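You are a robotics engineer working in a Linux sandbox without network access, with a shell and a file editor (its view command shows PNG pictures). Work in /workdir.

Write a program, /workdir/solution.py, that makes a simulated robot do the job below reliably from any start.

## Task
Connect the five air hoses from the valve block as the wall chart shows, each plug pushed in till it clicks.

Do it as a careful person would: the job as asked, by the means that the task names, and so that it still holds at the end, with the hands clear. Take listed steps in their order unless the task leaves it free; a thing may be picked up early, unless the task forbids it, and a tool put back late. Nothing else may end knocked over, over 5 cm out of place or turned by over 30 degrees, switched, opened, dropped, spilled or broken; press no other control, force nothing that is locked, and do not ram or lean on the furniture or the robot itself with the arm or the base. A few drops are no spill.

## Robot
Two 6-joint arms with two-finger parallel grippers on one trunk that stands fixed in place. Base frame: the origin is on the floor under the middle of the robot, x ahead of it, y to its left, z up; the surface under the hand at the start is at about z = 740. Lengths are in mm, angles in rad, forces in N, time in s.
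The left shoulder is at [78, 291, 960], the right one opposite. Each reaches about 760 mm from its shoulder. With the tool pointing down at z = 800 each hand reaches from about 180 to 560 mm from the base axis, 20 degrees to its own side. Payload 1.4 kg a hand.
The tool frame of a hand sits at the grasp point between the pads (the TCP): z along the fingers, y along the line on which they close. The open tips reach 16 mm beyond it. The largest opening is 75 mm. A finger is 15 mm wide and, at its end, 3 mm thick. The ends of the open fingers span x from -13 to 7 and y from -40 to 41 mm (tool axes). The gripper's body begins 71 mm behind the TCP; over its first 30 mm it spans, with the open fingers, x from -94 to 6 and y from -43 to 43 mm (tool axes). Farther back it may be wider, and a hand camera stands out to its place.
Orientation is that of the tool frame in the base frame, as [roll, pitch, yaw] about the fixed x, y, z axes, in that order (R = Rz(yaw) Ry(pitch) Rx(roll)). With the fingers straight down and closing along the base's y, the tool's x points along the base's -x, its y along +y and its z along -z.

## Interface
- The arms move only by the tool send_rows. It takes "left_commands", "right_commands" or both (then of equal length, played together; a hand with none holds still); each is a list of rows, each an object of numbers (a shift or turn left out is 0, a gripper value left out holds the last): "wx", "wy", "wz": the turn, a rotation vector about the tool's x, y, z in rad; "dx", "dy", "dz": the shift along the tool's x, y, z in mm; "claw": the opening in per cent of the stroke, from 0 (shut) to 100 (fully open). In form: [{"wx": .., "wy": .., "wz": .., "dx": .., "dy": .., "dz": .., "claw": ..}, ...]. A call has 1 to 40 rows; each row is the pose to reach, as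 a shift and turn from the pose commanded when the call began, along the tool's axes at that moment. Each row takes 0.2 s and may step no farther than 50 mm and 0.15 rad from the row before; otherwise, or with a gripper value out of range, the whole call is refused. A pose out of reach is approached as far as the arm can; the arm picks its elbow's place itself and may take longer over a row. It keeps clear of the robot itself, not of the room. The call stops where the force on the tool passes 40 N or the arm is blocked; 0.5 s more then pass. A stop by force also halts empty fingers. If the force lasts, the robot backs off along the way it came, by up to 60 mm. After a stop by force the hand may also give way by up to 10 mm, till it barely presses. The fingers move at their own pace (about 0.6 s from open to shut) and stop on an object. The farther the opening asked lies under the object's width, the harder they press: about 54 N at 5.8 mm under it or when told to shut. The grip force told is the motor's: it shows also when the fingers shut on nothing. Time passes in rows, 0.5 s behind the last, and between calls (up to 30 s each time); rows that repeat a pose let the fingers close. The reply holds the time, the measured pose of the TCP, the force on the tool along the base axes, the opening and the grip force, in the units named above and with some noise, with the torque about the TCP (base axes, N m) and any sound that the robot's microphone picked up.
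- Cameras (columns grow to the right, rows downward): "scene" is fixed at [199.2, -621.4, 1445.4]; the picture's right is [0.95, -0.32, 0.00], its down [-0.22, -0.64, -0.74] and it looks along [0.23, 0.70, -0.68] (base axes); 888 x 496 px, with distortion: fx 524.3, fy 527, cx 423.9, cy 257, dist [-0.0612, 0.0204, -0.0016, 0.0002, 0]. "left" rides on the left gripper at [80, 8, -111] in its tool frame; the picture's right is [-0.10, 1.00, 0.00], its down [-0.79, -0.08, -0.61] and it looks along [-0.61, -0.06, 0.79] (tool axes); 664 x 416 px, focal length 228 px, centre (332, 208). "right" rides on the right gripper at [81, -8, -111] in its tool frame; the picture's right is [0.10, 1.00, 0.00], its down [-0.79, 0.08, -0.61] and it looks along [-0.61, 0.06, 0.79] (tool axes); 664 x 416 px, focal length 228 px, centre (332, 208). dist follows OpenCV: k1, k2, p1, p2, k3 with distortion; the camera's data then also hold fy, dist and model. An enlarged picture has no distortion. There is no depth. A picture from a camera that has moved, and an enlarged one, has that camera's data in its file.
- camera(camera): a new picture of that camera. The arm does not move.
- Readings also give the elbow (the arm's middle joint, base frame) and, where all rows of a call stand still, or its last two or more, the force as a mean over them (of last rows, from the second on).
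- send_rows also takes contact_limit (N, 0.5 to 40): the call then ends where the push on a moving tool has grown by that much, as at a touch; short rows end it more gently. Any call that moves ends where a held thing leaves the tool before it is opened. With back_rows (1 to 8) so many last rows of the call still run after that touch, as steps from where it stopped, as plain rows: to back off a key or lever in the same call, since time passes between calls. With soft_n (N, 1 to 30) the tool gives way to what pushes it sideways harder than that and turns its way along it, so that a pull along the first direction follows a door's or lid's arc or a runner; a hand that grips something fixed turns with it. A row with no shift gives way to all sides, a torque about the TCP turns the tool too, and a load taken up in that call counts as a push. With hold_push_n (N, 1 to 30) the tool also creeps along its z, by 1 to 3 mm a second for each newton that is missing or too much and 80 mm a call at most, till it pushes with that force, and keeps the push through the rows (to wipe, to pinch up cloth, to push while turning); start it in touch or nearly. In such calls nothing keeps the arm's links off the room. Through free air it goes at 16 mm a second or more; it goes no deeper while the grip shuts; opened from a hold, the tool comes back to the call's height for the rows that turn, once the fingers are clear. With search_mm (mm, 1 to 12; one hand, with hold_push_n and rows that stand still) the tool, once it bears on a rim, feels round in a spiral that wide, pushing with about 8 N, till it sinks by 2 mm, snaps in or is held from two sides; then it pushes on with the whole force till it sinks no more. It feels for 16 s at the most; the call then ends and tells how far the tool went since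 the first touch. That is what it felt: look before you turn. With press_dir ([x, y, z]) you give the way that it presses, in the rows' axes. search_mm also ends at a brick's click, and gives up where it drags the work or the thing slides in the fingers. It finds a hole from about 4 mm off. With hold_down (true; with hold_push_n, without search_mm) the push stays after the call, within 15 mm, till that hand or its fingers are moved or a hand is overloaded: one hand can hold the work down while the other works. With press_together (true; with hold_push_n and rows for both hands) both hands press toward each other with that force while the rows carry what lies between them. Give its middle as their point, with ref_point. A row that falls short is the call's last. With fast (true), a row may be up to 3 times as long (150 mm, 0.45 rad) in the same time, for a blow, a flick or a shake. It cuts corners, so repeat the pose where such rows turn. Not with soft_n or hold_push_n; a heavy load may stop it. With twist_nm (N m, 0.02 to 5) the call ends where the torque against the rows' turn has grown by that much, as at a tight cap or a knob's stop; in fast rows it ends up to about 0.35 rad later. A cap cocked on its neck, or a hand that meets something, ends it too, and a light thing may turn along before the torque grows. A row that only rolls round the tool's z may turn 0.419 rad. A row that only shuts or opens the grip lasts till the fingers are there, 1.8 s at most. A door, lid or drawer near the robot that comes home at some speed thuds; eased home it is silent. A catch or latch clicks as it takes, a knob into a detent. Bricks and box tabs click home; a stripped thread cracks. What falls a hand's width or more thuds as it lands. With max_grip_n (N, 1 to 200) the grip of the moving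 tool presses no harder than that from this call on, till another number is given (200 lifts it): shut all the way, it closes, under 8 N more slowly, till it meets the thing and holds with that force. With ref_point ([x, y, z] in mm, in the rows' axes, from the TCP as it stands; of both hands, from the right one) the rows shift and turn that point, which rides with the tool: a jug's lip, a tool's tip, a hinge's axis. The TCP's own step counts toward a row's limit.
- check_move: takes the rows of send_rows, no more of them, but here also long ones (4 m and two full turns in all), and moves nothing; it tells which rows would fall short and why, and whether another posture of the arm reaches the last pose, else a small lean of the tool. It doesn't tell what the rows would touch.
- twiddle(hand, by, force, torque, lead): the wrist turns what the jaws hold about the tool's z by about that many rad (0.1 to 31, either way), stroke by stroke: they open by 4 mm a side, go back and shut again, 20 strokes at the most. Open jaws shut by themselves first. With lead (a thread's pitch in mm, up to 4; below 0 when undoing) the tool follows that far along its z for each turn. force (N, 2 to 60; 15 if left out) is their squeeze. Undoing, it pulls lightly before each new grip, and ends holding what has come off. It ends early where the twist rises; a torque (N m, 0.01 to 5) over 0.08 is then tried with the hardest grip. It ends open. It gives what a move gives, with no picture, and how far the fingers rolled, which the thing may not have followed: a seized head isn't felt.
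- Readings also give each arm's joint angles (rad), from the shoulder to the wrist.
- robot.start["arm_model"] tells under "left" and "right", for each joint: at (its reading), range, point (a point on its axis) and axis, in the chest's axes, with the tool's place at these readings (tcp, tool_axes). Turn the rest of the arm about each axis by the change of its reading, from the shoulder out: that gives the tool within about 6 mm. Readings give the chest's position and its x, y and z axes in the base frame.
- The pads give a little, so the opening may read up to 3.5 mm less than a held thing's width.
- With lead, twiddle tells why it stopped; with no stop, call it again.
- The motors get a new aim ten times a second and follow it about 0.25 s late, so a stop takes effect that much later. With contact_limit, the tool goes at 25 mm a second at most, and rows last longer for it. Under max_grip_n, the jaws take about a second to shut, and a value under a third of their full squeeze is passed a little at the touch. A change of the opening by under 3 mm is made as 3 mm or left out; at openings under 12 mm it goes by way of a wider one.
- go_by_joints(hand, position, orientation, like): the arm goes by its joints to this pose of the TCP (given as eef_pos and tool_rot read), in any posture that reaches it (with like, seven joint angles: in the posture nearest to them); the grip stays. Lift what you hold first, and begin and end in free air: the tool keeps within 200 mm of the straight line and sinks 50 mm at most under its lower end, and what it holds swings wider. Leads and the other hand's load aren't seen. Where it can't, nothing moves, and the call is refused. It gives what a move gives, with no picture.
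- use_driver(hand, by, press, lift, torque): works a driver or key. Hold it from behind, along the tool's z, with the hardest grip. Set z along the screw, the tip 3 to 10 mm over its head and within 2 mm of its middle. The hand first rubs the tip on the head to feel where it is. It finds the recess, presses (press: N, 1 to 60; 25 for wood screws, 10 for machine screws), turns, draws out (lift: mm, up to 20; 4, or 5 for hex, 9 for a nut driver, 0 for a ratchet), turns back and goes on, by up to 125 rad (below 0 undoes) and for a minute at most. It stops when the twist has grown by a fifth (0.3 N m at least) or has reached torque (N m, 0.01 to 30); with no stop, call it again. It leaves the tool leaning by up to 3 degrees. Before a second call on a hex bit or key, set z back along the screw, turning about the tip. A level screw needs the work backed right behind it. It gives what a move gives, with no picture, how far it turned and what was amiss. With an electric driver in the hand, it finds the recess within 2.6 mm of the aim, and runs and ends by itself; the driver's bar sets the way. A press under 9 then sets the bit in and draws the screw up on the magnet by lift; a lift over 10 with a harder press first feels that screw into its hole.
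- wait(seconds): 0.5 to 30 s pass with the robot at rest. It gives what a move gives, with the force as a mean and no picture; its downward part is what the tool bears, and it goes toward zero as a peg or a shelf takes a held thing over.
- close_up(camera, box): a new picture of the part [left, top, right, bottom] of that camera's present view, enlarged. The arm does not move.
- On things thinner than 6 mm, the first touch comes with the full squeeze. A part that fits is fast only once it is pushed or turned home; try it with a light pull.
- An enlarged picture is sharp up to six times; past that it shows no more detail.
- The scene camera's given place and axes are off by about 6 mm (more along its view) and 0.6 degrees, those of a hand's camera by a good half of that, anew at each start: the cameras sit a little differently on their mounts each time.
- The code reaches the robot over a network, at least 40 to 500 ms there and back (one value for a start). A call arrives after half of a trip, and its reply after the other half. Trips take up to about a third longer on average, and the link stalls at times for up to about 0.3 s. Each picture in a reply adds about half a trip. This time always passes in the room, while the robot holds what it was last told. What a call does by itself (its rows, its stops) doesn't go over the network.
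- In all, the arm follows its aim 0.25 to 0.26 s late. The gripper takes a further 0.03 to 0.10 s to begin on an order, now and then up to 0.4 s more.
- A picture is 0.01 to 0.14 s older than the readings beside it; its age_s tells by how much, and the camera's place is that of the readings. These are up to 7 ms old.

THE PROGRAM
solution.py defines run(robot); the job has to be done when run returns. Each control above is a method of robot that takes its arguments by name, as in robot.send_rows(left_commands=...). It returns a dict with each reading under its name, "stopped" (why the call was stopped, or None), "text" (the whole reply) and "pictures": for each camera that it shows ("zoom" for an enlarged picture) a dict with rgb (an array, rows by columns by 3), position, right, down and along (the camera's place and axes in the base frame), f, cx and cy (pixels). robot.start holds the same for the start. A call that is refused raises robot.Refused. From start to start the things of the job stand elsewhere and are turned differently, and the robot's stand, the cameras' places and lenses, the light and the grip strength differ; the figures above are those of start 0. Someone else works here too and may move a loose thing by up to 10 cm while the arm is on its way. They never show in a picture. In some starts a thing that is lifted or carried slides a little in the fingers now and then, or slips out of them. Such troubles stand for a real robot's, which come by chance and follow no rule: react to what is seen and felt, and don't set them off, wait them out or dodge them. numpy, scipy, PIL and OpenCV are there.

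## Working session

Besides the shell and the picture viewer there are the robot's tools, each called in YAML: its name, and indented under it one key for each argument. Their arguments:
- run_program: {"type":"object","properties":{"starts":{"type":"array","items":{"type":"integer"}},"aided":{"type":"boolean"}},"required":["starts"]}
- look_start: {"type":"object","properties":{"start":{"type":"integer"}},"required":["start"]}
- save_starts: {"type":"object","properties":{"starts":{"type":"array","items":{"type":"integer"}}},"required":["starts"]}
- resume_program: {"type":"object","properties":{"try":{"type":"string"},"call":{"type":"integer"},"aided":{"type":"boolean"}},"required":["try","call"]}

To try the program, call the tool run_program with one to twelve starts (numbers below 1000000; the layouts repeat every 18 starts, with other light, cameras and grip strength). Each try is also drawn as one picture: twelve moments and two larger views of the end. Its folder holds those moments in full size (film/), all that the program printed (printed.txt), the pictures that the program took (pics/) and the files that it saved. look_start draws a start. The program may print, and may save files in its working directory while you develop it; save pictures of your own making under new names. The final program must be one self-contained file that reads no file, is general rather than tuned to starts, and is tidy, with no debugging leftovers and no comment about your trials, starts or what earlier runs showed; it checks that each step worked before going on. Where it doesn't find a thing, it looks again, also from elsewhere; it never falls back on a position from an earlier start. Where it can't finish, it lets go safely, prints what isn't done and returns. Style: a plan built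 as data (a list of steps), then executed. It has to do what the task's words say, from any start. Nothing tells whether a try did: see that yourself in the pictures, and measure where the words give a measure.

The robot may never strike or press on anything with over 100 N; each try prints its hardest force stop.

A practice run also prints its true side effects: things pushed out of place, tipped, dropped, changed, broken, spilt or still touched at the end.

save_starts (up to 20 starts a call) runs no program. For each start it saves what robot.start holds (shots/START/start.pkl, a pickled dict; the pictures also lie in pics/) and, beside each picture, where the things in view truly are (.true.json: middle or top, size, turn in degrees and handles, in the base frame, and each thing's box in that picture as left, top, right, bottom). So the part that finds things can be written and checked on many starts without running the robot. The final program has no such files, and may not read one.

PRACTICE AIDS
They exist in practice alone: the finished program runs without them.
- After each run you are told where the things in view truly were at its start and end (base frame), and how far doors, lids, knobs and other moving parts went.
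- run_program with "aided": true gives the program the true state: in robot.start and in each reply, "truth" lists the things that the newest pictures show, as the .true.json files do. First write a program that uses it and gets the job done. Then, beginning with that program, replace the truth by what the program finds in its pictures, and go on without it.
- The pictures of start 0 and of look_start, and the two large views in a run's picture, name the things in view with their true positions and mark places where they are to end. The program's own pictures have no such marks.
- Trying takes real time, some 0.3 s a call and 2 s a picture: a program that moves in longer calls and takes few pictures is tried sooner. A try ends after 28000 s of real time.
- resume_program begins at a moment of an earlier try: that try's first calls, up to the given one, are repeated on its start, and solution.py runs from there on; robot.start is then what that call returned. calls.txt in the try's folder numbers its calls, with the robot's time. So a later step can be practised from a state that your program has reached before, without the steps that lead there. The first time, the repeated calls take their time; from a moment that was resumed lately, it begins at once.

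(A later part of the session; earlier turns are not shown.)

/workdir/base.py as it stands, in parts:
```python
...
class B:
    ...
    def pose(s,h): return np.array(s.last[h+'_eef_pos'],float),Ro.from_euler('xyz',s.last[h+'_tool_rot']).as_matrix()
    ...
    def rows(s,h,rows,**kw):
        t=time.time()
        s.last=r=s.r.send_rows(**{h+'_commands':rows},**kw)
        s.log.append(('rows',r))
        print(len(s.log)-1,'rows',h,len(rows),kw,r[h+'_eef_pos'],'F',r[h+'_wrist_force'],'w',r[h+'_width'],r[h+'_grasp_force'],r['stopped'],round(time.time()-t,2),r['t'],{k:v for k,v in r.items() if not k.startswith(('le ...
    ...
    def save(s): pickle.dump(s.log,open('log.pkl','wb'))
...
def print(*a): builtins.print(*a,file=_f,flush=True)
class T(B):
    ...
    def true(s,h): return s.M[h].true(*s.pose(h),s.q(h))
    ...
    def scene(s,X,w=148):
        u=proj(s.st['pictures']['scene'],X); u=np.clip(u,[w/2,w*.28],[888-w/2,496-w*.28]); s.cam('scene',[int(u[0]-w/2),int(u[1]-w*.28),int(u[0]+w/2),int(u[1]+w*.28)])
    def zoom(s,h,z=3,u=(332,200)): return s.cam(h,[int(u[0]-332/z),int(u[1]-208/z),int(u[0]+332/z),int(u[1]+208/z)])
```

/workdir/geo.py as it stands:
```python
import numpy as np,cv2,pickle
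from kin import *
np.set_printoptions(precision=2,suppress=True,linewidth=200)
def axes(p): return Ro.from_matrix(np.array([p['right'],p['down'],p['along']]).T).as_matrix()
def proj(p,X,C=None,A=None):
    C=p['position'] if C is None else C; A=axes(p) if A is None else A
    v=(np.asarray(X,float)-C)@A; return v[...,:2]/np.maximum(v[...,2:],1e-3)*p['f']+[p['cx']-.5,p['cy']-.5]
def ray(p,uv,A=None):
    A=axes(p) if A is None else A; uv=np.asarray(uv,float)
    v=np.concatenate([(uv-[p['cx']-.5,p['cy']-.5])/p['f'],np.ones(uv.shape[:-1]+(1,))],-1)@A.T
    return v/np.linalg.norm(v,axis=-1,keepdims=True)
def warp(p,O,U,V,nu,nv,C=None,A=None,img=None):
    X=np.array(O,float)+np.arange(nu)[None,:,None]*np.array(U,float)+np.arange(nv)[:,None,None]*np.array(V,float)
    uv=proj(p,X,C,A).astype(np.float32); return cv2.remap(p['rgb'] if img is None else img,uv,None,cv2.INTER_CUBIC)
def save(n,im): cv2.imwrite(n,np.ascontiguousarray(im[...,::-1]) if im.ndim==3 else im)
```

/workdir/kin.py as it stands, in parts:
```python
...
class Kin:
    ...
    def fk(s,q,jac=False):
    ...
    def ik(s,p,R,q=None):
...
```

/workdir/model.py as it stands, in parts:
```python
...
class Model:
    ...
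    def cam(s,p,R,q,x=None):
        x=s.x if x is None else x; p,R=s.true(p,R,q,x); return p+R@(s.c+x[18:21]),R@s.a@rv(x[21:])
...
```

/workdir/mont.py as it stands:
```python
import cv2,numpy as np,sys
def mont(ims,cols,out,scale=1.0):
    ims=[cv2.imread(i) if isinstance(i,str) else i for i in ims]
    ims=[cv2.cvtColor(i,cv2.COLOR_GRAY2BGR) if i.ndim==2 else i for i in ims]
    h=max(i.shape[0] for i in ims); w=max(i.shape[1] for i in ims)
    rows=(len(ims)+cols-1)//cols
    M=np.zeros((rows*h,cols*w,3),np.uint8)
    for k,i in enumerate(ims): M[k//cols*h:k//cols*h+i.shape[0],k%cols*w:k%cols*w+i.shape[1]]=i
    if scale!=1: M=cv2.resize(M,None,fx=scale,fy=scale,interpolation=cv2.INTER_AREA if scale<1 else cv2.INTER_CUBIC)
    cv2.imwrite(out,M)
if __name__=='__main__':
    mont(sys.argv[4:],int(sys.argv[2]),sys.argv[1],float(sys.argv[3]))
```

View /workdir/v/a.png

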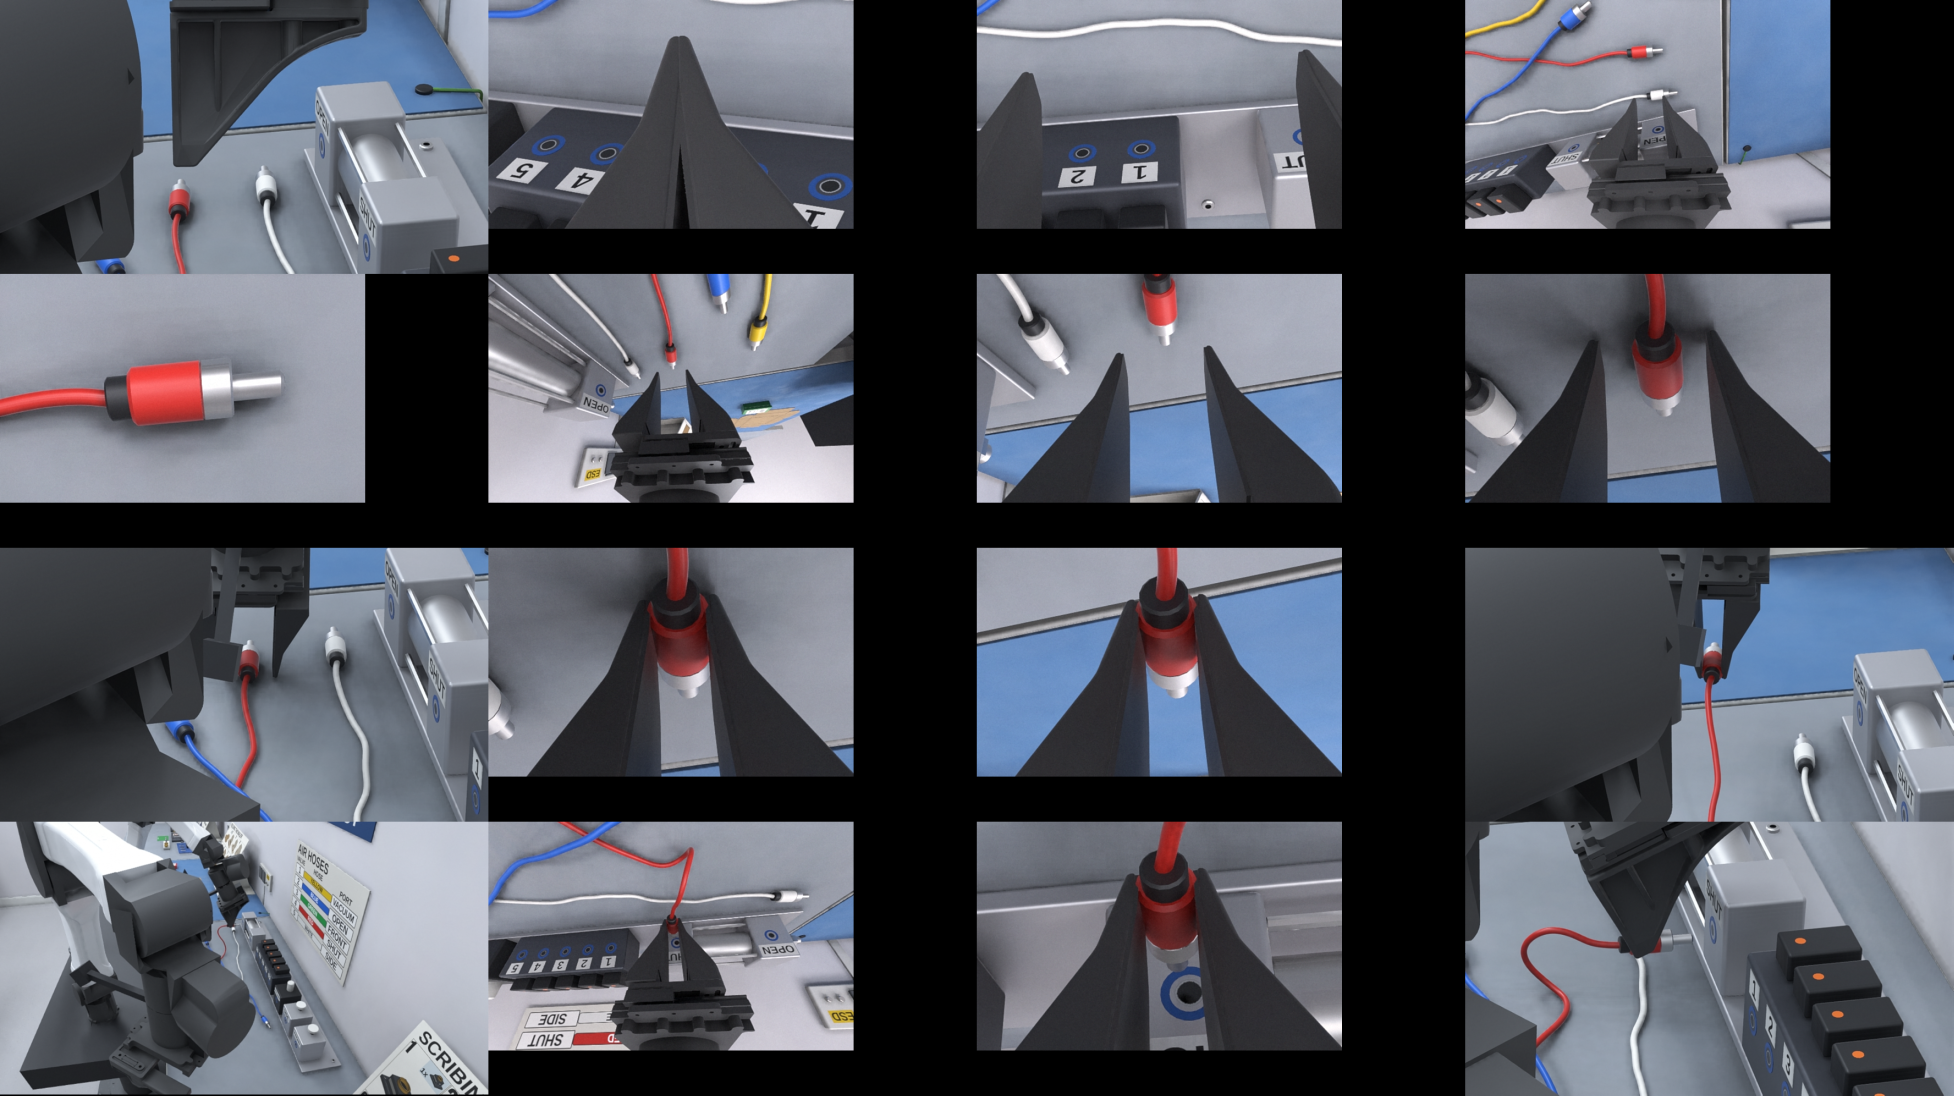

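```bash
cd /workdir; cp solution.py exp3.py; sed -i "s/^        print(len(s.log)-1,'rows'.*/        print(len(s.log)-1,h[0],len(rows),kw or '',r[h+'_eef_pos'],r[h+'_tool_rot'],'F',r[h+'_wrist_force'],r[h+'_wrist_torque'],'w',r[h+'_width'],round(time.time()-t,1),r['t'],{k:v for k,v in r.items() if not k.startswith(('left_','right_','chest','left joints','right joints')) and k not in('t','text','stopped','truth','pictures')} or '')/" base.py; cat >> base.py <<'E'
    def plug(s,col,h): 
        p=s.true(h)[0]; print('     truth',[(t['centre'],t['yaw'],t['tilt']) for t in s.log[-1][1]['truth'] if t['name']==col+' hose plug' and np.linalg.norm(t['centre']-p)<120])
E
cat > solution.py <<'E'
import sys; sys.path.insert(0,'/workdir')
from base import *
def run(robot):
    b=T(robot,4); h='left'; S=np.array([495,70,780.])
    def sh(v,n=1,**kw):
        d=b.true(h)[1].T@v; b.rows(h,[dict(dx=d[0]*k/n,dy=d[1]*k/n,dz=d[2]*k/n) for k in range(1,n+1)],**kw); b.plug('red',h)
    sh([8,2,1])
    for i in range(16):
        sh([4,0,0])
        if i%4==3: b.zoom(h,5); b.scene(S)
    b.last=robot.wait(seconds=2); print(b.last['text'])
    b.save()
E
```

```text
(no output)
```

resume_program:
  try: "005_start4"
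  call: 29
  aided: true

```text
start 4: the program ran to its end; ended at 41 s after 26 calls; force stops 0; side effects: air red hose a is still touched; picture: runs/006_start4/film.png
truly, at the start (base frame, mm): yellow air hose middle [330.0, -21.0, 743.0]; yellow hose plug middle [300.0, 203.0, 747.0], turned -173.0 degrees; yellow hose plug middle [356.0, -245.0, 747.0], turned 7.0 degrees; blue air hose middle [404.0, -75.0, 745.0]; blue hose plug middle [343.0, 142.0, 747.0], turned -166.0 degrees; blue hose plug middle [458.0, -294.0, 747.0], turned 15.0 degrees; green air hose middle [243.0, -144.0, 743.0]; green hose plug middle [242.0, 81.0, 747.0], turned 180.0 degrees; green hose plug middle [240.0, -369.0, 747.0], turned 0.0 degrees; red air hose middle [348.0, -11.0, 744.0]; red hose plug middle [400.0, 208.0, 747.0], turned 169.0 degrees; red hose plug middle [293.0, -230.0, 747.0], turned -11.0 degrees; white air hose middle [437.0, -8.0, 743.0]; white hose plug middle [460.0, 216.0, 747.0], turned 173.0 degrees; white hose plug middle [404.0, -232.0, 747.0], turned -7.0 degrees
truly, at the end (base frame, mm): yellow air hose middle [330.0, -21.0, 743.0]; yellow hose plug middle [301.0, 203.0, 747.0], turned -174.0 degrees; yellow hose plug middle [356.0, -245.0, 747.0], turned 8.0 degrees; blue air hose middle [398.0, -77.0, 747.0]; blue hose plug middle [341.0, 141.0, 747.0], turned -173.0 degrees; blue hose plug middle [455.0, -294.0, 747.0], turned 13.0 degrees; green air hose middle [243.0, -144.0, 743.0]; green hose plug middle [242.0, 81.0, 747.0], turned 180.0 degrees; green hose plug middle [240.0, -369.0, 747.0], turned 0.0 degrees; red air hose middle [362.0, -20.0, 754.0]; red hose plug middle [473.0, 70.0, 770.0], turned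 36.0 degrees; red hose plug middle [293.0, -219.0, 747.0], turned -10.0 degrees; white air hose middle [437.0, -8.0, 743.0]; white hose plug middle [460.0, 216.0, 747.0], turned 173.0 degrees; white hose plug middle [404.0, -232.0, 747.0], turned -7.0 degrees; scrap tray middle [405.0, -600.0, 751.0], turned -90.0 degrees
```

```bash
cd /workdir; R=$(ls -d runs/*|tail -1); grep -v "^right\|^chest" $R/log.txt; python3 mont.py v/a.png 4 0.5 $(ls $R/pics/*.png | tail -8)
```

```text
1 l 1  [453.9, 62.8, 794.3] [-3.138, 0.468, 3.133] F [-6.0, 4.1, 1.2] [-0.02, -0.08, 0.06] w 12.2 1.8 25.7 
     truth [([468.0, 69.0, 780.0], 89.0, 90)]
2 l 1  [457.7, 62.4, 794.2] [-3.138, 0.468, 3.135] F [-1.1, 0.6, 0.0] [-0.01, -0.05, -0.01] w 12.2 2.1 26.4 
     truth [([472.0, 69.0, 779.0], 90.0, 90)]
3 l 1  [458.8, 62.7, 793.4] [-3.141, 0.459, 3.129] F [-3.3, 1.3, 0.3] [0.0, -0.07, 0.05] w 12.2 1.7 27.2 
     truth [([472.0, 69.0, 778.0], 86.0, 89)]
4 l 1  [459.4, 63.0, 792.3] [3.138, 0.447, 3.126] F [-3.2, 1.8, -0.4] [0.02, -0.03, 0.02] w 12.2 1.4 28.0 
     truth [([472.0, 69.0, 777.0], 82.0, 89)]
5 l 1  [459.7, 63.8, 791.6] [3.135, 0.429, 3.119] F [-3.2, 1.4, 0.2] [-0.06, -0.01, -0.01] w 12.2 1.7 28.8 
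     truth [([472.0, 69.0, 776.0], 77.0, 88)]
6 cam left
7 cam scene
8 l 1  [459.9, 64.0, 790.3] [3.131, 0.414, 3.114] F [-9.6, 4.7, 1.9] [-0.01, -0.1, 0.04] w 12.2 2.0 29.7 
     truth [([472.0, 69.0, 775.0], 72.0, 87)]
9 l 1  [460.3, 64.6, 789.8] [3.129, 0.405, 3.11] F [-6.1, 0.9, 1.7] [-0.02, -0.08, 0.04] w 12.2 1.3 30.5 
     truth [([472.0, 69.0, 774.0], 69.0, 86)]
10 l 1  [460.7, 64.8, 790.0] [3.126, 0.391, 3.107] F [-8.1, 2.7, 1.7] [0.03, -0.08, 0.01] w 12.2 1.3 31.2 
     truth [([472.0, 69.0, 775.0], 65.0, 85)]
11 l 1  [461.0, 64.5, 787.5] [3.124, 0.375, 3.102] F [-9.9, 5.2, -0.5] [-0.03, 0.02, -0.03] w 12.2 1.4 32.0 
     truth [([472.0, 70.0, 772.0], 61.0, 84)]
12 cam left
13 cam scene
14 l 1  [461.2, 65.3, 786.9] [3.121, 0.361, 3.098] F [-8.2, 1.0, 0.9] [0.02, -0.03, 0.04] w 12.2 1.7 33.0 
     truth [([473.0, 70.0, 771.0], 57.0, 84)]
15 l 1  [461.6, 65.5, 787.1] [3.117, 0.347, 3.094] F [-8.1, 1.3, 1.5] [0.0, -0.05, 0.03] w 12.2 1.4 33.7 
     truth [([473.0, 70.0, 771.0], 53.0, 83)]
16 l 1  [462.2, 65.7, 786.4] [3.117, 0.332, 3.091] F [-10.2, 1.9, 2.5] [0.0, -0.02, 0.01] w 12.2 1.4 34.5 
     truth [([473.0, 70.0, 771.0], 49.0, 82)]
17 l 1  [462.5, 65.8, 786.0] [3.115, 0.318, 3.088] F [-14.2, 5.6, 2.8] [-0.03, -0.04, 0.02] w 12.2 2.3 35.2 
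     truth [([473.0, 70.0, 770.0], 46.0, 81)]
18 cam left
19 cam scene
20 l 1  [463.0, 66.2, 786.0] [3.113, 0.304, 3.084] F [-10.2, 2.2, 0.4] [0.02, -0.04, -0.01] w 12.2 1.6 36.2 
     truth [([473.0, 70.0, 770.0], 43.0, 80)]
21 l 1  [463.3, 66.5, 786.1] [3.114, 0.291, 3.082] F [-8.8, 1.6, 1.5] [0.01, 0.0, 0.01] w 12.2 1.3 37.0 
     truth [([473.0, 70.0, 770.0], 41.0, 79)]
22 l 1  [463.7, 66.8, 786.6] [3.112, 0.277, 3.079] F [-10.8, 1.6, 2.0] [0.0, 0.01, -0.01] w 12.2 1.4 37.7 
     truth [([473.0, 70.0, 770.0], 39.0, 79)]
23 l 1  [464.0, 67.0, 786.5] [3.107, 0.264, 3.077] F [-17.1, 4.7, 2.6] [-0.01, -0.32, 0.06] w 12.2 1.5 38.5 
     truth [([473.0, 70.0, 770.0], 36.0, 78)]
24 cam left
25 cam scene
t: 41.3
left_eef_pos: [464.0, 66.9, 786.8]
left_tool_rot: [3.107, 0.264, 3.077]
left_wrist_force: [-10.9, 1.0, 3.5]
left_mean force: [-11.84, 1.57, 2.9]
left_wrist_torque: [0.01, -0.4, 0.06]
left_width: 12.2
left_grasp_force: 56.9
left_joint angles: [0.536, 0.864, 0.0, 1.356, 0.7, 1.719, 0.459]
left_elbow: [250.2, 186.9, 1130.9]
```

View /workdir/v/a.png

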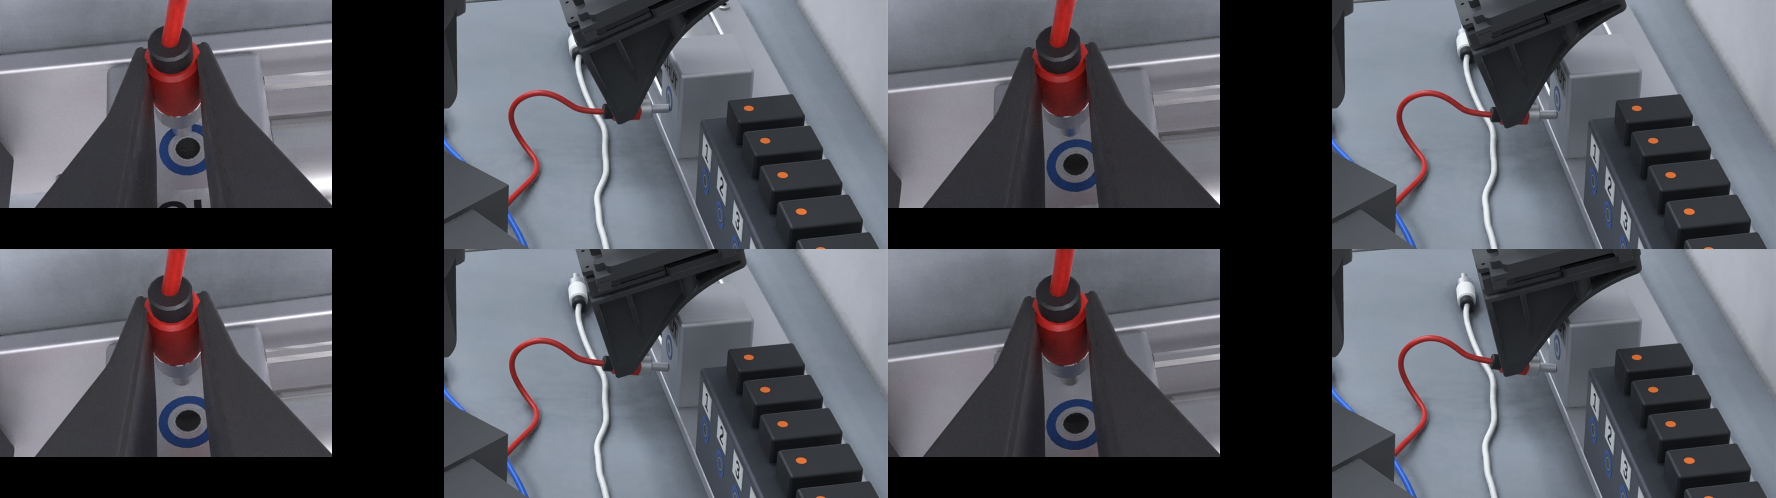

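```bash
cd /workdir; cat > solution.py <<'E'
import sys; sys.path.insert(0,'/workdir')
from base import *
def run(robot):
    b=T(robot,4); h='left'; S=np.array([495,70,780.])
    def sh(v,n=1,**kw):
        d=b.true(h)[1].T@v; b.rows(h,[dict(dx=d[0]*k/n,dy=d[1]*k/n,dz=d[2]*k/n) for k in range(1,n+1)],**kw); b.plug('red',h)
    sh([10,2,1])
    d=(b.true(h)[1].T@[1,0,0]).tolist()
    sh([0,0,0],10,hold_push_n=20,search_mm=4,press_dir=d); b.zoom(h,5); b.scene(S)
    sh([0,0,0],20,hold_push_n=26,press_dir=d); b.zoom(h,5); b.scene(S)
    b.save()
E
```

```text
(no output)
```

resume_program:
  try: "005_start4"
  call: 29
  aided: true

```text
start 4: the program ran to its end; ended at 49 s after 7 calls; force stops 1, the hardest at 58 N; side effects: air red hose a is still touched; picture: runs/007_start4/film.png
truly, at the start (base frame, mm): yellow air hose middle [330.0, -21.0, 743.0]; yellow hose plug middle [300.0, 203.0, 747.0], turned -173.0 degrees; yellow hose plug middle [356.0, -245.0, 747.0], turned 7.0 degrees; blue air hose middle [404.0, -75.0, 745.0]; blue hose plug middle [343.0, 142.0, 747.0], turned -166.0 degrees; blue hose plug middle [458.0, -294.0, 747.0], turned 15.0 degrees; green air hose middle [243.0, -144.0, 743.0]; green hose plug middle [242.0, 81.0, 747.0], turned 180.0 degrees; green hose plug middle [240.0, -369.0, 747.0], turned 0.0 degrees; red air hose middle [348.0, -11.0, 744.0]; red hose plug middle [400.0, 208.0, 747.0], turned 169.0 degrees; red hose plug middle [293.0, -230.0, 747.0], turned -11.0 degrees; white air hose middle [437.0, -8.0, 743.0]; white hose plug middle [460.0, 216.0, 747.0], turned 173.0 degrees; white hose plug middle [404.0, -232.0, 747.0], turned -7.0 degrees
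truly, at the end (base frame, mm): yellow air hose middle [330.0, -21.0, 743.0]; yellow hose plug middle [356.0, -245.0, 747.0], turned 8.0 degrees; blue air hose middle [398.0, -77.0, 747.0]; blue hose plug middle [341.0, 141.0, 747.0], turned -173.0 degrees; blue hose plug middle [455.0, -294.0, 747.0], turned 13.0 degrees; green air hose middle [243.0, -144.0, 743.0]; green hose plug middle [240.0, -369.0, 747.0], turned 0.0 degrees; red air hose middle [364.0, -23.0, 761.0]; red hose plug middle [472.0, 66.0, 789.0], turned 12.0 degrees; red hose plug middle [295.0, -220.0, 747.0], turned -8.0 degrees; white air hose middle [437.0, -8.0, 743.0]; white hose plug middle [460.0, 216.0, 747.0], turned 173.0 degrees; white hose plug middle [404.0, -232.0, 747.0], turned -7.0 degrees; scrap tray middle [405.0, -600.0, 751.0], turned -90.0 degrees; lens barrel middle [375.0, -790.0, 827.0], turned -90.0 degrees; scribing head middle [375.0, -790.0, 766.0], turned -90.0 degrees
```

```bash
cd /workdir; R=$(ls -d runs/*|tail -1); grep -v "^right\|^chest" $R/log.txt; python3 mont.py v/a.png 4 0.5 $(ls $R/pics/*.png | tail -4)
cat > s9.py <<'E'
from model import *
L=pickle.load(open('runs/006_start4/log.pkl','rb')); X=pickle.load(open('v/models.pkl','rb')); st=pickle.load(open('shots/4/start.pkl','rb')); h='left'; M=Model(st,h,X[4,h])
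R=[r for k,r in L if k in('start','rows')]
get=lambda r:(np.array(r[h+'_eef_pos']),Ro.from_euler('xyz',r[h+'_tool_rot']).as_matrix(),np.array(r[h+'_joint angles'])[[0,1,3,4,5,6]])
pc,Rc,q=get(R[0])
for i,r in enumerate(R[1:]):
    v=[8,2,1] if i==0 else [4,0,0]; pc=pc+Rc@M.true(*get(R[i]))[1].T@v
    q=get(r)[2]; qc=M.K.ik(pc,Rc,q)[0]; J=M.K.fk(q,True)[2]; tau=J.T@np.r_[np.array(r[h+'_wrist_force'])/1000,r[h+'_wrist_torque']]
    print(((qc-q)*1000).round(0),-tau)
E
python3 s9.py
```

```text
1 l 1  [455.9, 62.4, 794.4] [-3.138, 0.468, 3.133] F [-2.7, 2.0, 0.6] [0.0, -0.05, 0.05] w 12.2 1.8 25.7 
     truth [([470.0, 69.0, 780.0], 90.0, 90)]
2 l 10 {'hold_push_n': 20, 'search_mm': 4, 'press_dir': [-0.9049509221112557, -0.0022917249070925697, 0.4255097843374925]} [462.9, 67.0, 787.8] [3.058, 0.189, 3.07] F [-11.1, 1.7, 10.7] [0.06, -0.68, -0.09] w 12.2 39.3 45.0 {'the left tool went since the first touch': [0.0, 1.9, 3.2]}
     truth [([470.0, 73.0, 772.0], 20.0, 73)]
3 cam left
4 cam scene
5 l 20 {'hold_push_n': 26, 'press_dir': [-0.9049509221112557, -0.0022917249070925697, 0.4255097843374925]} [463.0, 62.6, 805.6] [3.08, -0.061, 3.046] F [-12.1, 5.7, 1.0] [-0.17, -0.29, 0.03] w 12.2 9.8 49.0 {'left hand out of reach, approached as far as the arm can': 'row 16 (row 16: the arm is stretched; short by 0.0 mm and 0.0 rad)', 'stops so far': '1, the hardest at 58 N', 'stopped in row 16 (left hand)': 'the force on the tool passed its limit at 58 N (the readings are from after the stop); the commanded pose is now the measured one'}
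     truth [([471.0, 67.0, 788.0], 12.0, 60)]
6 cam left
7 cam scene
[ 1. -4.  1.  5.  1. -6.] [ 0.25 -0.6  -2.29 -1.57 -0.14  0.12]
[-0. -4.  1.  5. -1. -8.] [-0.03 -0.16 -0.41 -0.25 -0.01  0.03]
[-2. -2. -3. -3.  3. -8.] [-0.21 -0.39 -1.14 -0.75  0.03  0.01]
[ -5.  -2.  -7. -11.   6.  -8.] [-0.02 -0.78 -1.44 -0.88 -0.02  0.07]
[ -5.  -3.  -4. -27.  15.  -4.] [-0.21 -0.45 -1.17 -0.77  0.11  0.04]
[ -5.  -4.  -3. -41.  18.  -5.] [-0.34 -0.86 -3.28 -2.36  0.05  0.16]
[ -9.  -1. -11. -46.  23.  -6.] [-1.04 -0.12 -1.52 -1.19  0.33 -0.01]
[-10.  -1. -11. -61.  26.  -7.] [-0.81 -0.6  -2.51 -1.87  0.21  0.11]
[-11.  -4. -13. -70.  31.  -6.] [-0.27 -2.14 -4.16 -2.71  0.14  0.23]
[-14.  -5. -13. -82.  37.  -7.] [-1.49 -0.88 -2.45 -1.76  0.5   0.  ]
[-15.  -6. -12. -98.  40.  -8.] [-1.35 -0.6  -2.28 -1.74  0.45  0.02]
[ -16.   -7.  -13. -108.   47.   -5.] [-1.61 -0.55 -2.8  -2.26  0.56  0.06]
[ -17.   -9.  -13. -122.   52.   -5.] [-1.05 -1.32 -4.58 -3.53  0.37  0.19]
[ -19.   -8.  -15. -134.   58.   -6.] [-1.51 -1.51 -3.35 -2.37  0.51  0.09]
[ -20.   -6.  -19. -140.   61.   -6.] [-1.4  -0.79 -2.56 -2.01  0.49  0.05]
[ -23.   -8.  -19. -154.   66.   -7.] [-1.89 -0.87 -3.03 -2.44  0.68  0.06]
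[ -23.  -11.  -16. -170.   69.   -7.] [-2.02 -1.53 -4.98 -3.86  0.58  0.1 ]
```

View /workdir/v/a.png

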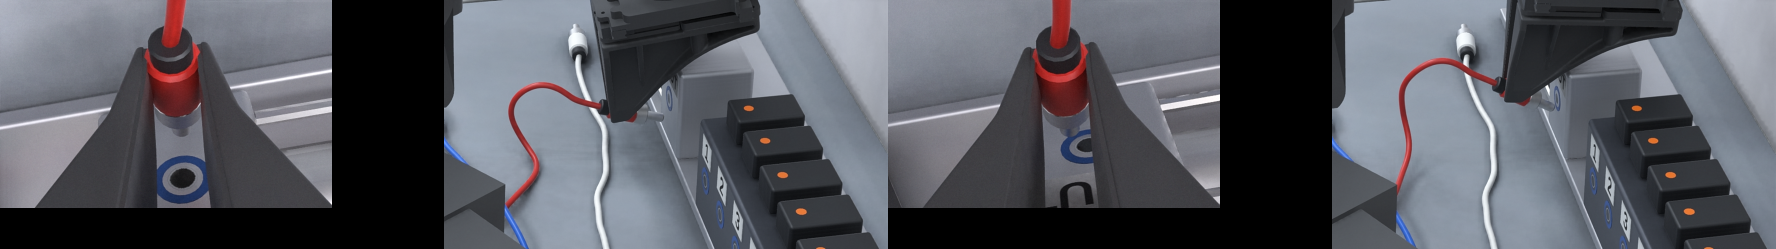

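```bash
cd /workdir; cat > s10.py <<'E'
from model import *
for s in (4,9):
  L=pickle.load(open(f'runs/004_start{s}/log.pkl','rb')); st=L[0][1]; rng=np.random.default_rng(1); T=[]
  for h,sg in (('left',1),('right',-1)): T.append((h,[250,sg*450,1000],rot(0,0)))
  for h,sg in (('left',1),('right',-1)):
    K=Kin(st,h); n=0; T.append((h,[350,sg*250,950],rot(0,10)))
    while n<30:
        p=np.array([rng.uniform(330,460),sg*rng.uniform(-100,330),rng.uniform(800,930)]); R=rot(sg*rng.uniform(-70,50),rng.uniform(5,35),rng.uniform(-15,15))
        if K.ik(p,R)[1]<.2: continue
        T.append((h,p,R)); n+=1
    T+=[(h,[350,sg*250,950],rot(0,10)),(h,[250,sg*450,1000],rot(0,0))]
  RR=[r for k,r in L if k in('start','rows')]
  get=lambda r,h:(np.array(r[h+'_eef_pos']),Ro.from_euler('xyz',r[h+'_tool_rot']).as_matrix(),np.array(r[h+'_joint angles'])[[0,1,3,4,5,6]])
  for hyp in (0,1):
    for H in ('left','right'):
        pc,Rc,_=get(st,H); K=Kin(st,H); E=[];S=[]
        for (h,p,R),r0,r1 in zip(T,RR,RR[1:]):
            if h!=H: continue
            p0,R0,q0=get(r0,h); p1,R1,q=get(r1,h)
            if hyp==0: pc=pc+Rc@R0.T@(p-p0); Rc=Rc@R0.T@R
            else: pc=pc+p-p0; Rc=R@R0.T@Rc
            E.append((K.ik(pc,Rc,q)[0]-K.ik(p1,R1,q)[0])*1000); S.append(np.sign(q-q0))
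        E=np.array(E);S=np.array(S); print(s,hyp,H,E.mean(0),E.std(0),(E*S).mean(0))
        if H=='left' and s==4: print(E[::4].round(0).T)
E
python3 s10.py
```

```text
4 0 left [-0.98  2.83 -4.03  1.22 -0.5  -0.45] [3.69 7.97 7.43 5.19 6.13 5.94] [2.33 5.36 2.92 2.62 4.7  4.61]
[[  0.  -5.   3.  -1.  -5.   1.   3.   6.  -2.]
 [  4.  -5.  14.   4.   8.  11.  19.   2. -10.]
 [ -6.   3. -15.  -2.  -6. -13. -25.  -5.  -1.]
 [  3.   5.   7.  -4.   5.   0.  12.  -7.  -2.]
 [-10.   4.   7. -10.  -9.   5.   2.   3.   4.]
 [  2.   4.   5.  -6.  -7.   1.   2.   6.   8.]]
4 0 right [-0.92  2.09 -3.    0.83 -1.06 -1.28] [ 3.51  8.98 12.2   7.98  4.39  5.1 ] [2.08 5.35 4.74 4.32 2.36 3.79]
4 1 left [ 17.87  -4.52  37.82 -28.39  17.96  14.81] [ 8.91 21.7  30.84 25.5  10.45  9.44] [ 2.15  5.69  0.23 -6.21  5.08  7.07]
[[  0.   7.  26.  22.  15.  21.  19.  33.  32.]
 [  4. -34.  -6. -18. -21.  30.  32.  30. -29.]
 [ -6.  48.  34.  71.  74.  -8.  -6.  14.  71.]
 [  3. -24. -21. -70. -55.  -8.  12. -38. -51.]
 [-10.  15.  37.  18.  15.  25.   6.  30.  29.]
 [  2.  14.  22.   3.   7.  20.  16.  25.  36.]]
4 1 right [ -4.84 -36.78  60.6  -34.28 -18.5   -0.07] [16.93 33.26 56.93 46.46 19.74 13.74] [10.07  4.63  6.69  2.75  8.34  5.19]
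9 0 left [-1.05  2.3  -3.23  1.27 -0.05 -0.7 ] [4.05 7.14 6.93 7.12 5.86 5.55] [3.69 5.91 4.13 4.83 4.82 4.7 ]
9 0 right [ 0.26  2.62 -4.21  0.41  0.41 -0.75] [3.09 7.24 7.85 6.57 5.14 5.4 ] [1.98 4.63 3.51 3.78 3.54 4.62]
9 1 left [ 15.16  -5.37  40.91 -31.26  18.42   8.7 ] [10.75 21.3  29.21 25.96 11.86 10.03] [ 4.02  8.2   0.92 -3.38  5.33  7.19]
9 1 right [ -3.34 -42.86  57.27 -30.21 -13.62   4.86] [18.74 33.85 55.42 44.66 23.05 15.06] [10.28  3.66  7.2   2.26 11.41  6.45]
```

```bash
cd /workdir; cat > s11.py <<'E'
from model import *
L=pickle.load(open('runs/005_start4/log.pkl','rb')); X=pickle.load(open('v/models.pkl','rb')); st=L[0][1]; h='left'; M=Model(st,h,X[4,h])
get=lambda r:(np.array(r[h+'_eef_pos']),Ro.from_euler('xyz',r[h+'_tool_rot']).as_matrix(),np.array(r[h+'_joint angles'])[[0,1,3,4,5,6]])
C,A=M.cam(*get(L[7][1])); p=L[9][1]['pictures']['zoom']; c=np.array([400,208,747.]); d=np.array([np.cos(np.radians(79)),np.sin(np.radians(79)),0])
v=np.cross(d,c-C); v/=np.linalg.norm(v); print(C-c,(C-c)@d,np.linalg.norm(C-c))
a=warp(p,c-30*d-12*v,d/20,v/20,1200,480,C,A)
for i in range(0,1200,100): a[:15,i]=0; cv2.putText(a,str(i//20),(i,30),0,.4,(0,0,0))
P,R=M.true(*get(L[2][1])); p=L[3][1]['pictures']['zoom']
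b=warp(p,P+R@[20,0,-90],-R[:,0]/4,R[:,2]/4,520,480)
c=cv2.resize(L[28][1]['pictures']['zoom']['rgb'][20:400,200:500],None,fx=2,fy=2,interpolation=cv2.INTER_CUBIC)
e=cv2.resize(L[15][1]['pictures']['zoom']['rgb'][20:400,200:500],None,fx=2,fy=2,interpolation=cv2.INTER_CUBIC)
f=cv2.resize(L[4][1]['pictures']['zoom']['rgb'][20:400,220:480],None,fx=2,fy=2,interpolation=cv2.INTER_CUBIC)
save('v/a.png',np.vstack([np.hstack([a,b]),np.hstack([c,e,f])]))
E
python3 s11.py
```

```text
[  0.16   9.74 171.81] 9.591557032350499 172.08654410217517
```

View /workdir/v/a.png

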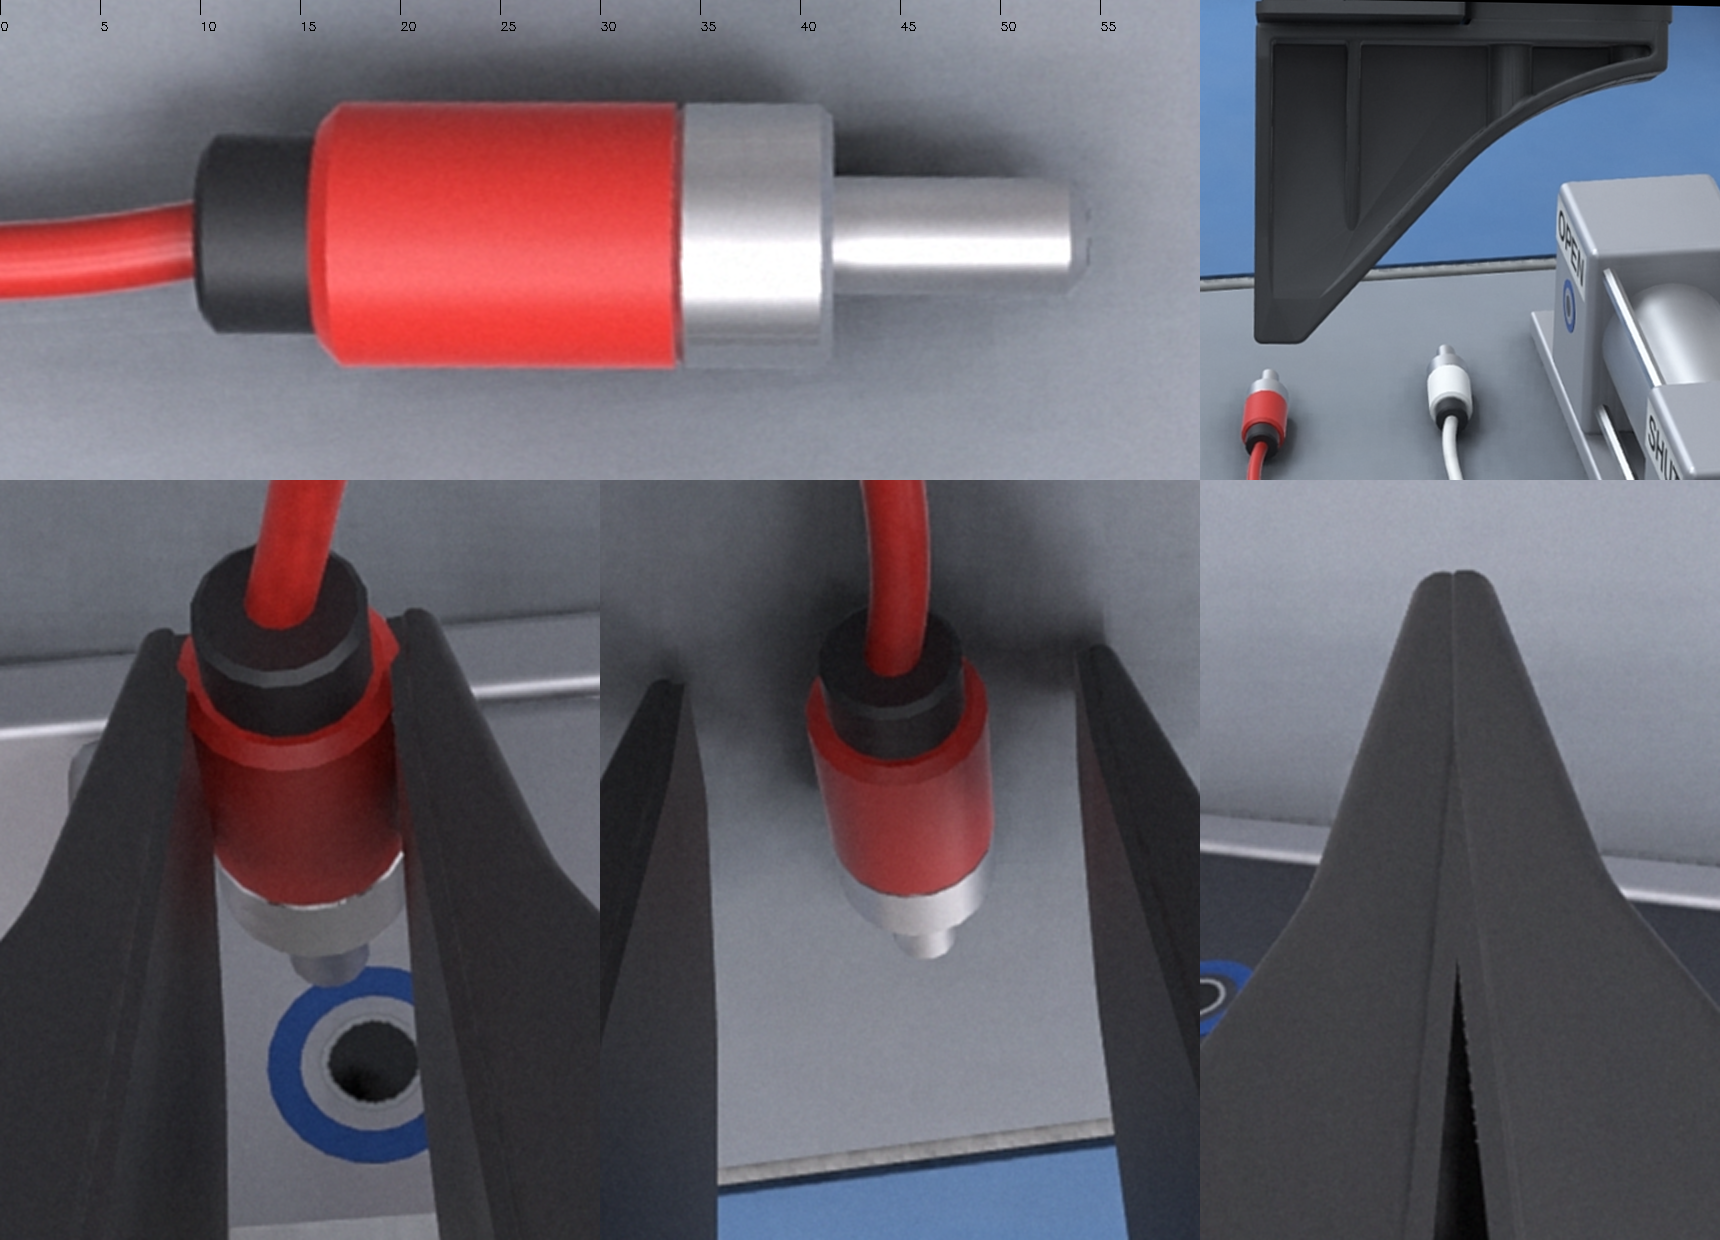

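```bash
cd /workdir; cat >> base.py <<'E'
    KP=np.array([80,80,80,10,10,10.])
    def init(s,h): s.cmd=s.pose(h)
    def send(s,h,poses,claw=None):
        pc,Rc=s.cmd; rows=[dict(zip(['dx','dy','dz','wx','wy','wz'],map(float,np.r_[Rc.T@(p-pc),Ro.from_matrix(Rc.T@R).as_rotvec()]))) for p,R in poses]
        if claw is not None:
            for r in rows: r['claw']=claw
        s.rows(h,rows); s.cmd=poses[-1]; K=s.M[h].K; q=K.ik(*s.pose(h),s.q(h))[0]; print('     tau',(K.ik(*s.cmd,q)[0]-q)*s.KP, s.last.get(h+'_mean force'))
    def load(s,h,p,R,F,tip):
        K=s.M[h].K; q=K.ik(p,R,s.q(h))[0]; _,_,J,P,A=K.fk(q,True); tau=np.cross(A,p+R@tip-P)@F/1000
        return K.fk(q+tau/s.KP)
E
cat > solution.py <<'E'
import sys; sys.path.insert(0,'/workdir')
from base import *
def run(robot):
    b=T(robot,4); h='left'; S=np.array([495,70,780.]); b.init(h)
    p,R=b.pose(h); D=R@b.true(h)[1].T; ex=D[:,0]; tip=np.array([-3,0,8.])+R.T@ex*30
    p=p+D@[9,3.3,3.0]; b.send(h,[(p,R)]); b.plug('red',h)
    p=p+D@[5,0,-2.0]; b.send(h,[(p,R)]); b.plug('red',h); b.zoom(h,5)
    for i in range(3):
        p=p+4*ex; b.send(h,[(p,R)]*3); b.plug('red',h)
    b.zoom(h,5); b.scene(S)
    for F in (3,6,9,12,15,18,21,24,18,12,6,0,-4,-8,0):
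        p=p+ex*((b.pose(h)[0]-p)@ex)
        b.send(h,[b.load(h,p,R,ex*(F if F else -1),tip)]*3 if F else [b.load(h,p,R,ex*f,tip) for f in (Fl/2,0,0)]); b.plug('red',h); Fl=F
        if F==24: b.zoom(h,5); b.scene(S)
    b.send(h,[(p,R)],claw=32); b.zoom(h,5)
    b.send(h,[(p+[0,0,30],R),(p+[-20,0,60],R)]); b.plug('red',h); b.zoom(h,2);b.scene(S)
    b.save()
E
```

```text
(no output)
```

resume_program:
  try: "005_start4"
  call: 29
  aided: true

```text
start 4: the program crashed; ended at 40 s after 19 calls; force stops 0; side effects: air red hose a is still touched; picture: runs/008_start4/film.png
truly, at the start (base frame, mm): yellow air hose middle [330.0, -21.0, 743.0]; yellow hose plug middle [300.0, 203.0, 747.0], turned -173.0 degrees; yellow hose plug middle [356.0, -245.0, 747.0], turned 7.0 degrees; blue air hose middle [404.0, -75.0, 745.0]; blue hose plug middle [343.0, 142.0, 747.0], turned -166.0 degrees; blue hose plug middle [458.0, -294.0, 747.0], turned 15.0 degrees; green air hose middle [243.0, -144.0, 743.0]; green hose plug middle [242.0, 81.0, 747.0], turned 180.0 degrees; green hose plug middle [240.0, -369.0, 747.0], turned 0.0 degrees; red air hose middle [348.0, -11.0, 744.0]; red hose plug middle [400.0, 208.0, 747.0], turned 169.0 degrees; red hose plug middle [293.0, -230.0, 747.0], turned -11.0 degrees; white air hose middle [437.0, -8.0, 743.0]; white hose plug middle [460.0, 216.0, 747.0], turned 173.0 degrees; white hose plug middle [404.0, -232.0, 747.0], turned -7.0 degrees
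truly, at the end (base frame, mm): yellow air hose middle [330.0, -21.0, 743.0]; yellow hose plug middle [356.0, -245.0, 747.0], turned 8.0 degrees; blue air hose middle [398.0, -77.0, 747.0]; blue hose plug middle [341.0, 141.0, 747.0], turned -173.0 degrees; blue hose plug middle [455.0, -294.0, 747.0], turned 13.0 degrees; green air hose middle [243.0, -144.0, 743.0]; green hose plug middle [240.0, -369.0, 747.0], turned 0.0 degrees; red air hose middle [362.0, -20.0, 754.0]; red hose plug middle [472.0, 75.0, 777.0], turned 82.0 degrees; red hose plug middle [293.0, -219.0, 747.0], turned -11.0 degrees; white air hose middle [437.0, -8.0, 743.0]; white hose plug middle [460.0, 216.0, 747.0], turned 173.0 degrees; white hose plug middle [404.0, -232.0, 747.0], turned -7.0 degrees; scrap tray middle [405.0, -600.0, 751.0], turned -90.0 degrees; lens barrel middle [375.0, -790.0, 827.0], turned -90.0 degrees; scribing head middle [375.0, -790.0, 766.0], turned -90.0 degrees
Traceback (most recent call last):
  File "solution.py", line 13, in run
    b.send(h,[b.load(h,p,R,ex*(F if F else -1),tip)]*3 if F else [b.load(h,p,R,ex*f,tip) for f in (Fl/2,0,0)]); b.plug('red',h); Fl=F
    ~~~~~~^^^^^^^^^^^^^^^^^^^^^^^^^^^^^^^^^^^^^^^^^^^^^^^^^^^^^^^^^^^^^^^^^^^^^^^^^^^^^^^^^^^^^^^^^^^^^^^^^^^^
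  File "/workdir/base.py", line 48, in send
    s.rows(h,rows); s.cmd=poses[-1]; K=s.M[h].K; q=K.ik(*s.pose(h),s.q(h))[0]; print('     tau',(K.ik(*s.cmd,q)[0]-q)*s.KP, s.last.get(h+'_mean force'))
    ~~~~~~^^^^^^^^
  File "/workdir/base.py", line 17, in rows
    s.last=r=s.r.send_rows(**{h+'_commands':rows},**kw)
             ~~~~~~~~~~~~~^^^^^^^^^^^^^^^^^^^^^^^^^^^^^
Refused: row 1 steps farther than a row can; nothing moved
```

```bash
cd /workdir; R=$(ls -d runs/*|tail -1); grep -v "^right\|^chest" $R/log.txt | tr -s ' ' | sed 's/F \[.*\] w/w/'; python3 mont.py v/a.png 4 0.5 $(ls $R/pics/*.png | tail -8)
```

```text
1 l 1 [454.9, 63.6, 796.8] [-3.138, 0.468, 3.133] w 12.2 1.7 25.7 
 tau [-0.04 -0.2 0.09 0.04 0.01 -0.06] None
 truth [([469.0, 70.0, 782.0], 90.0, 90)]
2 l 1 [458.6, 64.9, 794.0] [3.141, 0.463, 3.133] w 12.2 1.7 26.4 
 tau [ 0.01 -0.2 -0.12 0. -0. -0.07] None
 truth [([472.0, 71.0, 779.0], 88.0, 90)]
3 cam left
4 l 3 [459.2, 64.7, 792.5] [3.136, 0.45, 3.128] w 12.2 1.9 27.7 
 tau [-0.24 -0.43 -0.01 -0.12 0.02 -0.09] [-4.53, 2.32, 0.76]
 truth [([472.0, 71.0, 777.0], 84.0, 89)]
5 l 3 [459.5, 64.9, 792.1] [3.135, 0.44, 3.124] w 12.2 1.6 28.9 
 tau [-0.41 -0.09 -0.57 -0.18 0.07 -0.09] [-5.26, 2.57, 0.72]
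 truth [([472.0, 71.0, 777.0], 80.0, 88)]
6 l 3 [459.9, 65.5, 791.0] [3.131, 0.422, 3.115] w 12.2 2.1 30.1 
 tau [-0.43 -0.27 -0.34 -0.35 0.15 -0.04] [-6.57, 2.49, 0.79]
 truth [([472.0, 71.0, 776.0], 75.0, 87)]
7 cam left
8 cam scene
9 l 3 [460.2, 65.3, 790.8] [-3.137, 0.45, 3.135] w 12.2 1.7 31.4 
 tau [-0.16 -1.79 -0.03 -0.69 0.38 -0.05] [0.65, -2.11, -0.61]
 truth [([473.0, 70.0, 775.0], 83.0, 89)]
10 l 3 [461.2, 65.8, 791.2] [-3.138, 0.454, 3.138] w 12.2 1.2 32.6 
 tau [-0.82 -2.17 -1.09 -1.29 0.6 -0.07] [-3.81, -0.45, -1.42]
 truth [([473.0, 70.0, 775.0], 83.0, 89)]
11 l 3 [462.2, 66.3, 791.5] [-3.136, 0.459, 3.14] w 12.2 1.1 33.8 
 tau [-1.47 -2.25 -2.78 -1.82 0.84 -0.07] [-10.02, 1.6, -2.16]
 truth [([473.0, 70.0, 775.0], 84.0, 89)]
12 l 3 [462.9, 66.7, 791.6] [-3.138, 0.461, -3.139] w 12.2 1.0 35.0 
 tau [-2.23 -2.6 -3.96 -2.43 1.05 -0.11] [-13.11, 1.97, -0.17]
 truth [([473.0, 70.0, 775.0], 84.0, 89)]
13 l 3 [464.0, 67.3, 791.9] [-3.14, 0.462, -3.14] w 12.2 1.1 36.1 
 tau [-2.85 -3.04 -4.91 -3.06 1.29 -0.1 ] [-19.3, 3.82, -1.77]
 truth [([473.0, 70.0, 775.0], 83.0, 89)]
14 l 3 [451.9, 70.7, 788.2] [3.124, 0.401, 3.123] w 12.2 2.6 37.8 {'stops so far': 1, 'stopped in row 3 (left hand)': 'the arm was blocked; the commanded pose is now the measured one'}
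 tau [-3.72 -3.92 -5.26 -4.31 1.73 -0.07] [-21.0, 3.16, -0.59]
 truth [([464.0, 76.0, 772.0], 68.0, 86)]
15 l 3 [459.6, 69.7, 792.1] [3.136, 0.459, -3.131] w 12.2 2.1 39.0 {'stops so far': 1}
 tau [-3.38 -5.41 -4.02 -4.5 1.8 -0.1 ] [1.31, -1.95, -1.79]
 truth [([472.0, 75.0, 776.0], 86.0, 89)]
16 l 3 [461.1, 70.4, 792.3] [3.126, 0.449, -3.129] w 12.2 1.4 40.2 {'stops so far': 1}
 tau [-4.68 -5.23 -5.86 -5.29 1.95 -0.22] [-11.16, 3.04, 1.61]
 truth [([472.0, 75.0, 777.0], 82.0, 88)]
17 cam left
18 cam scene
```

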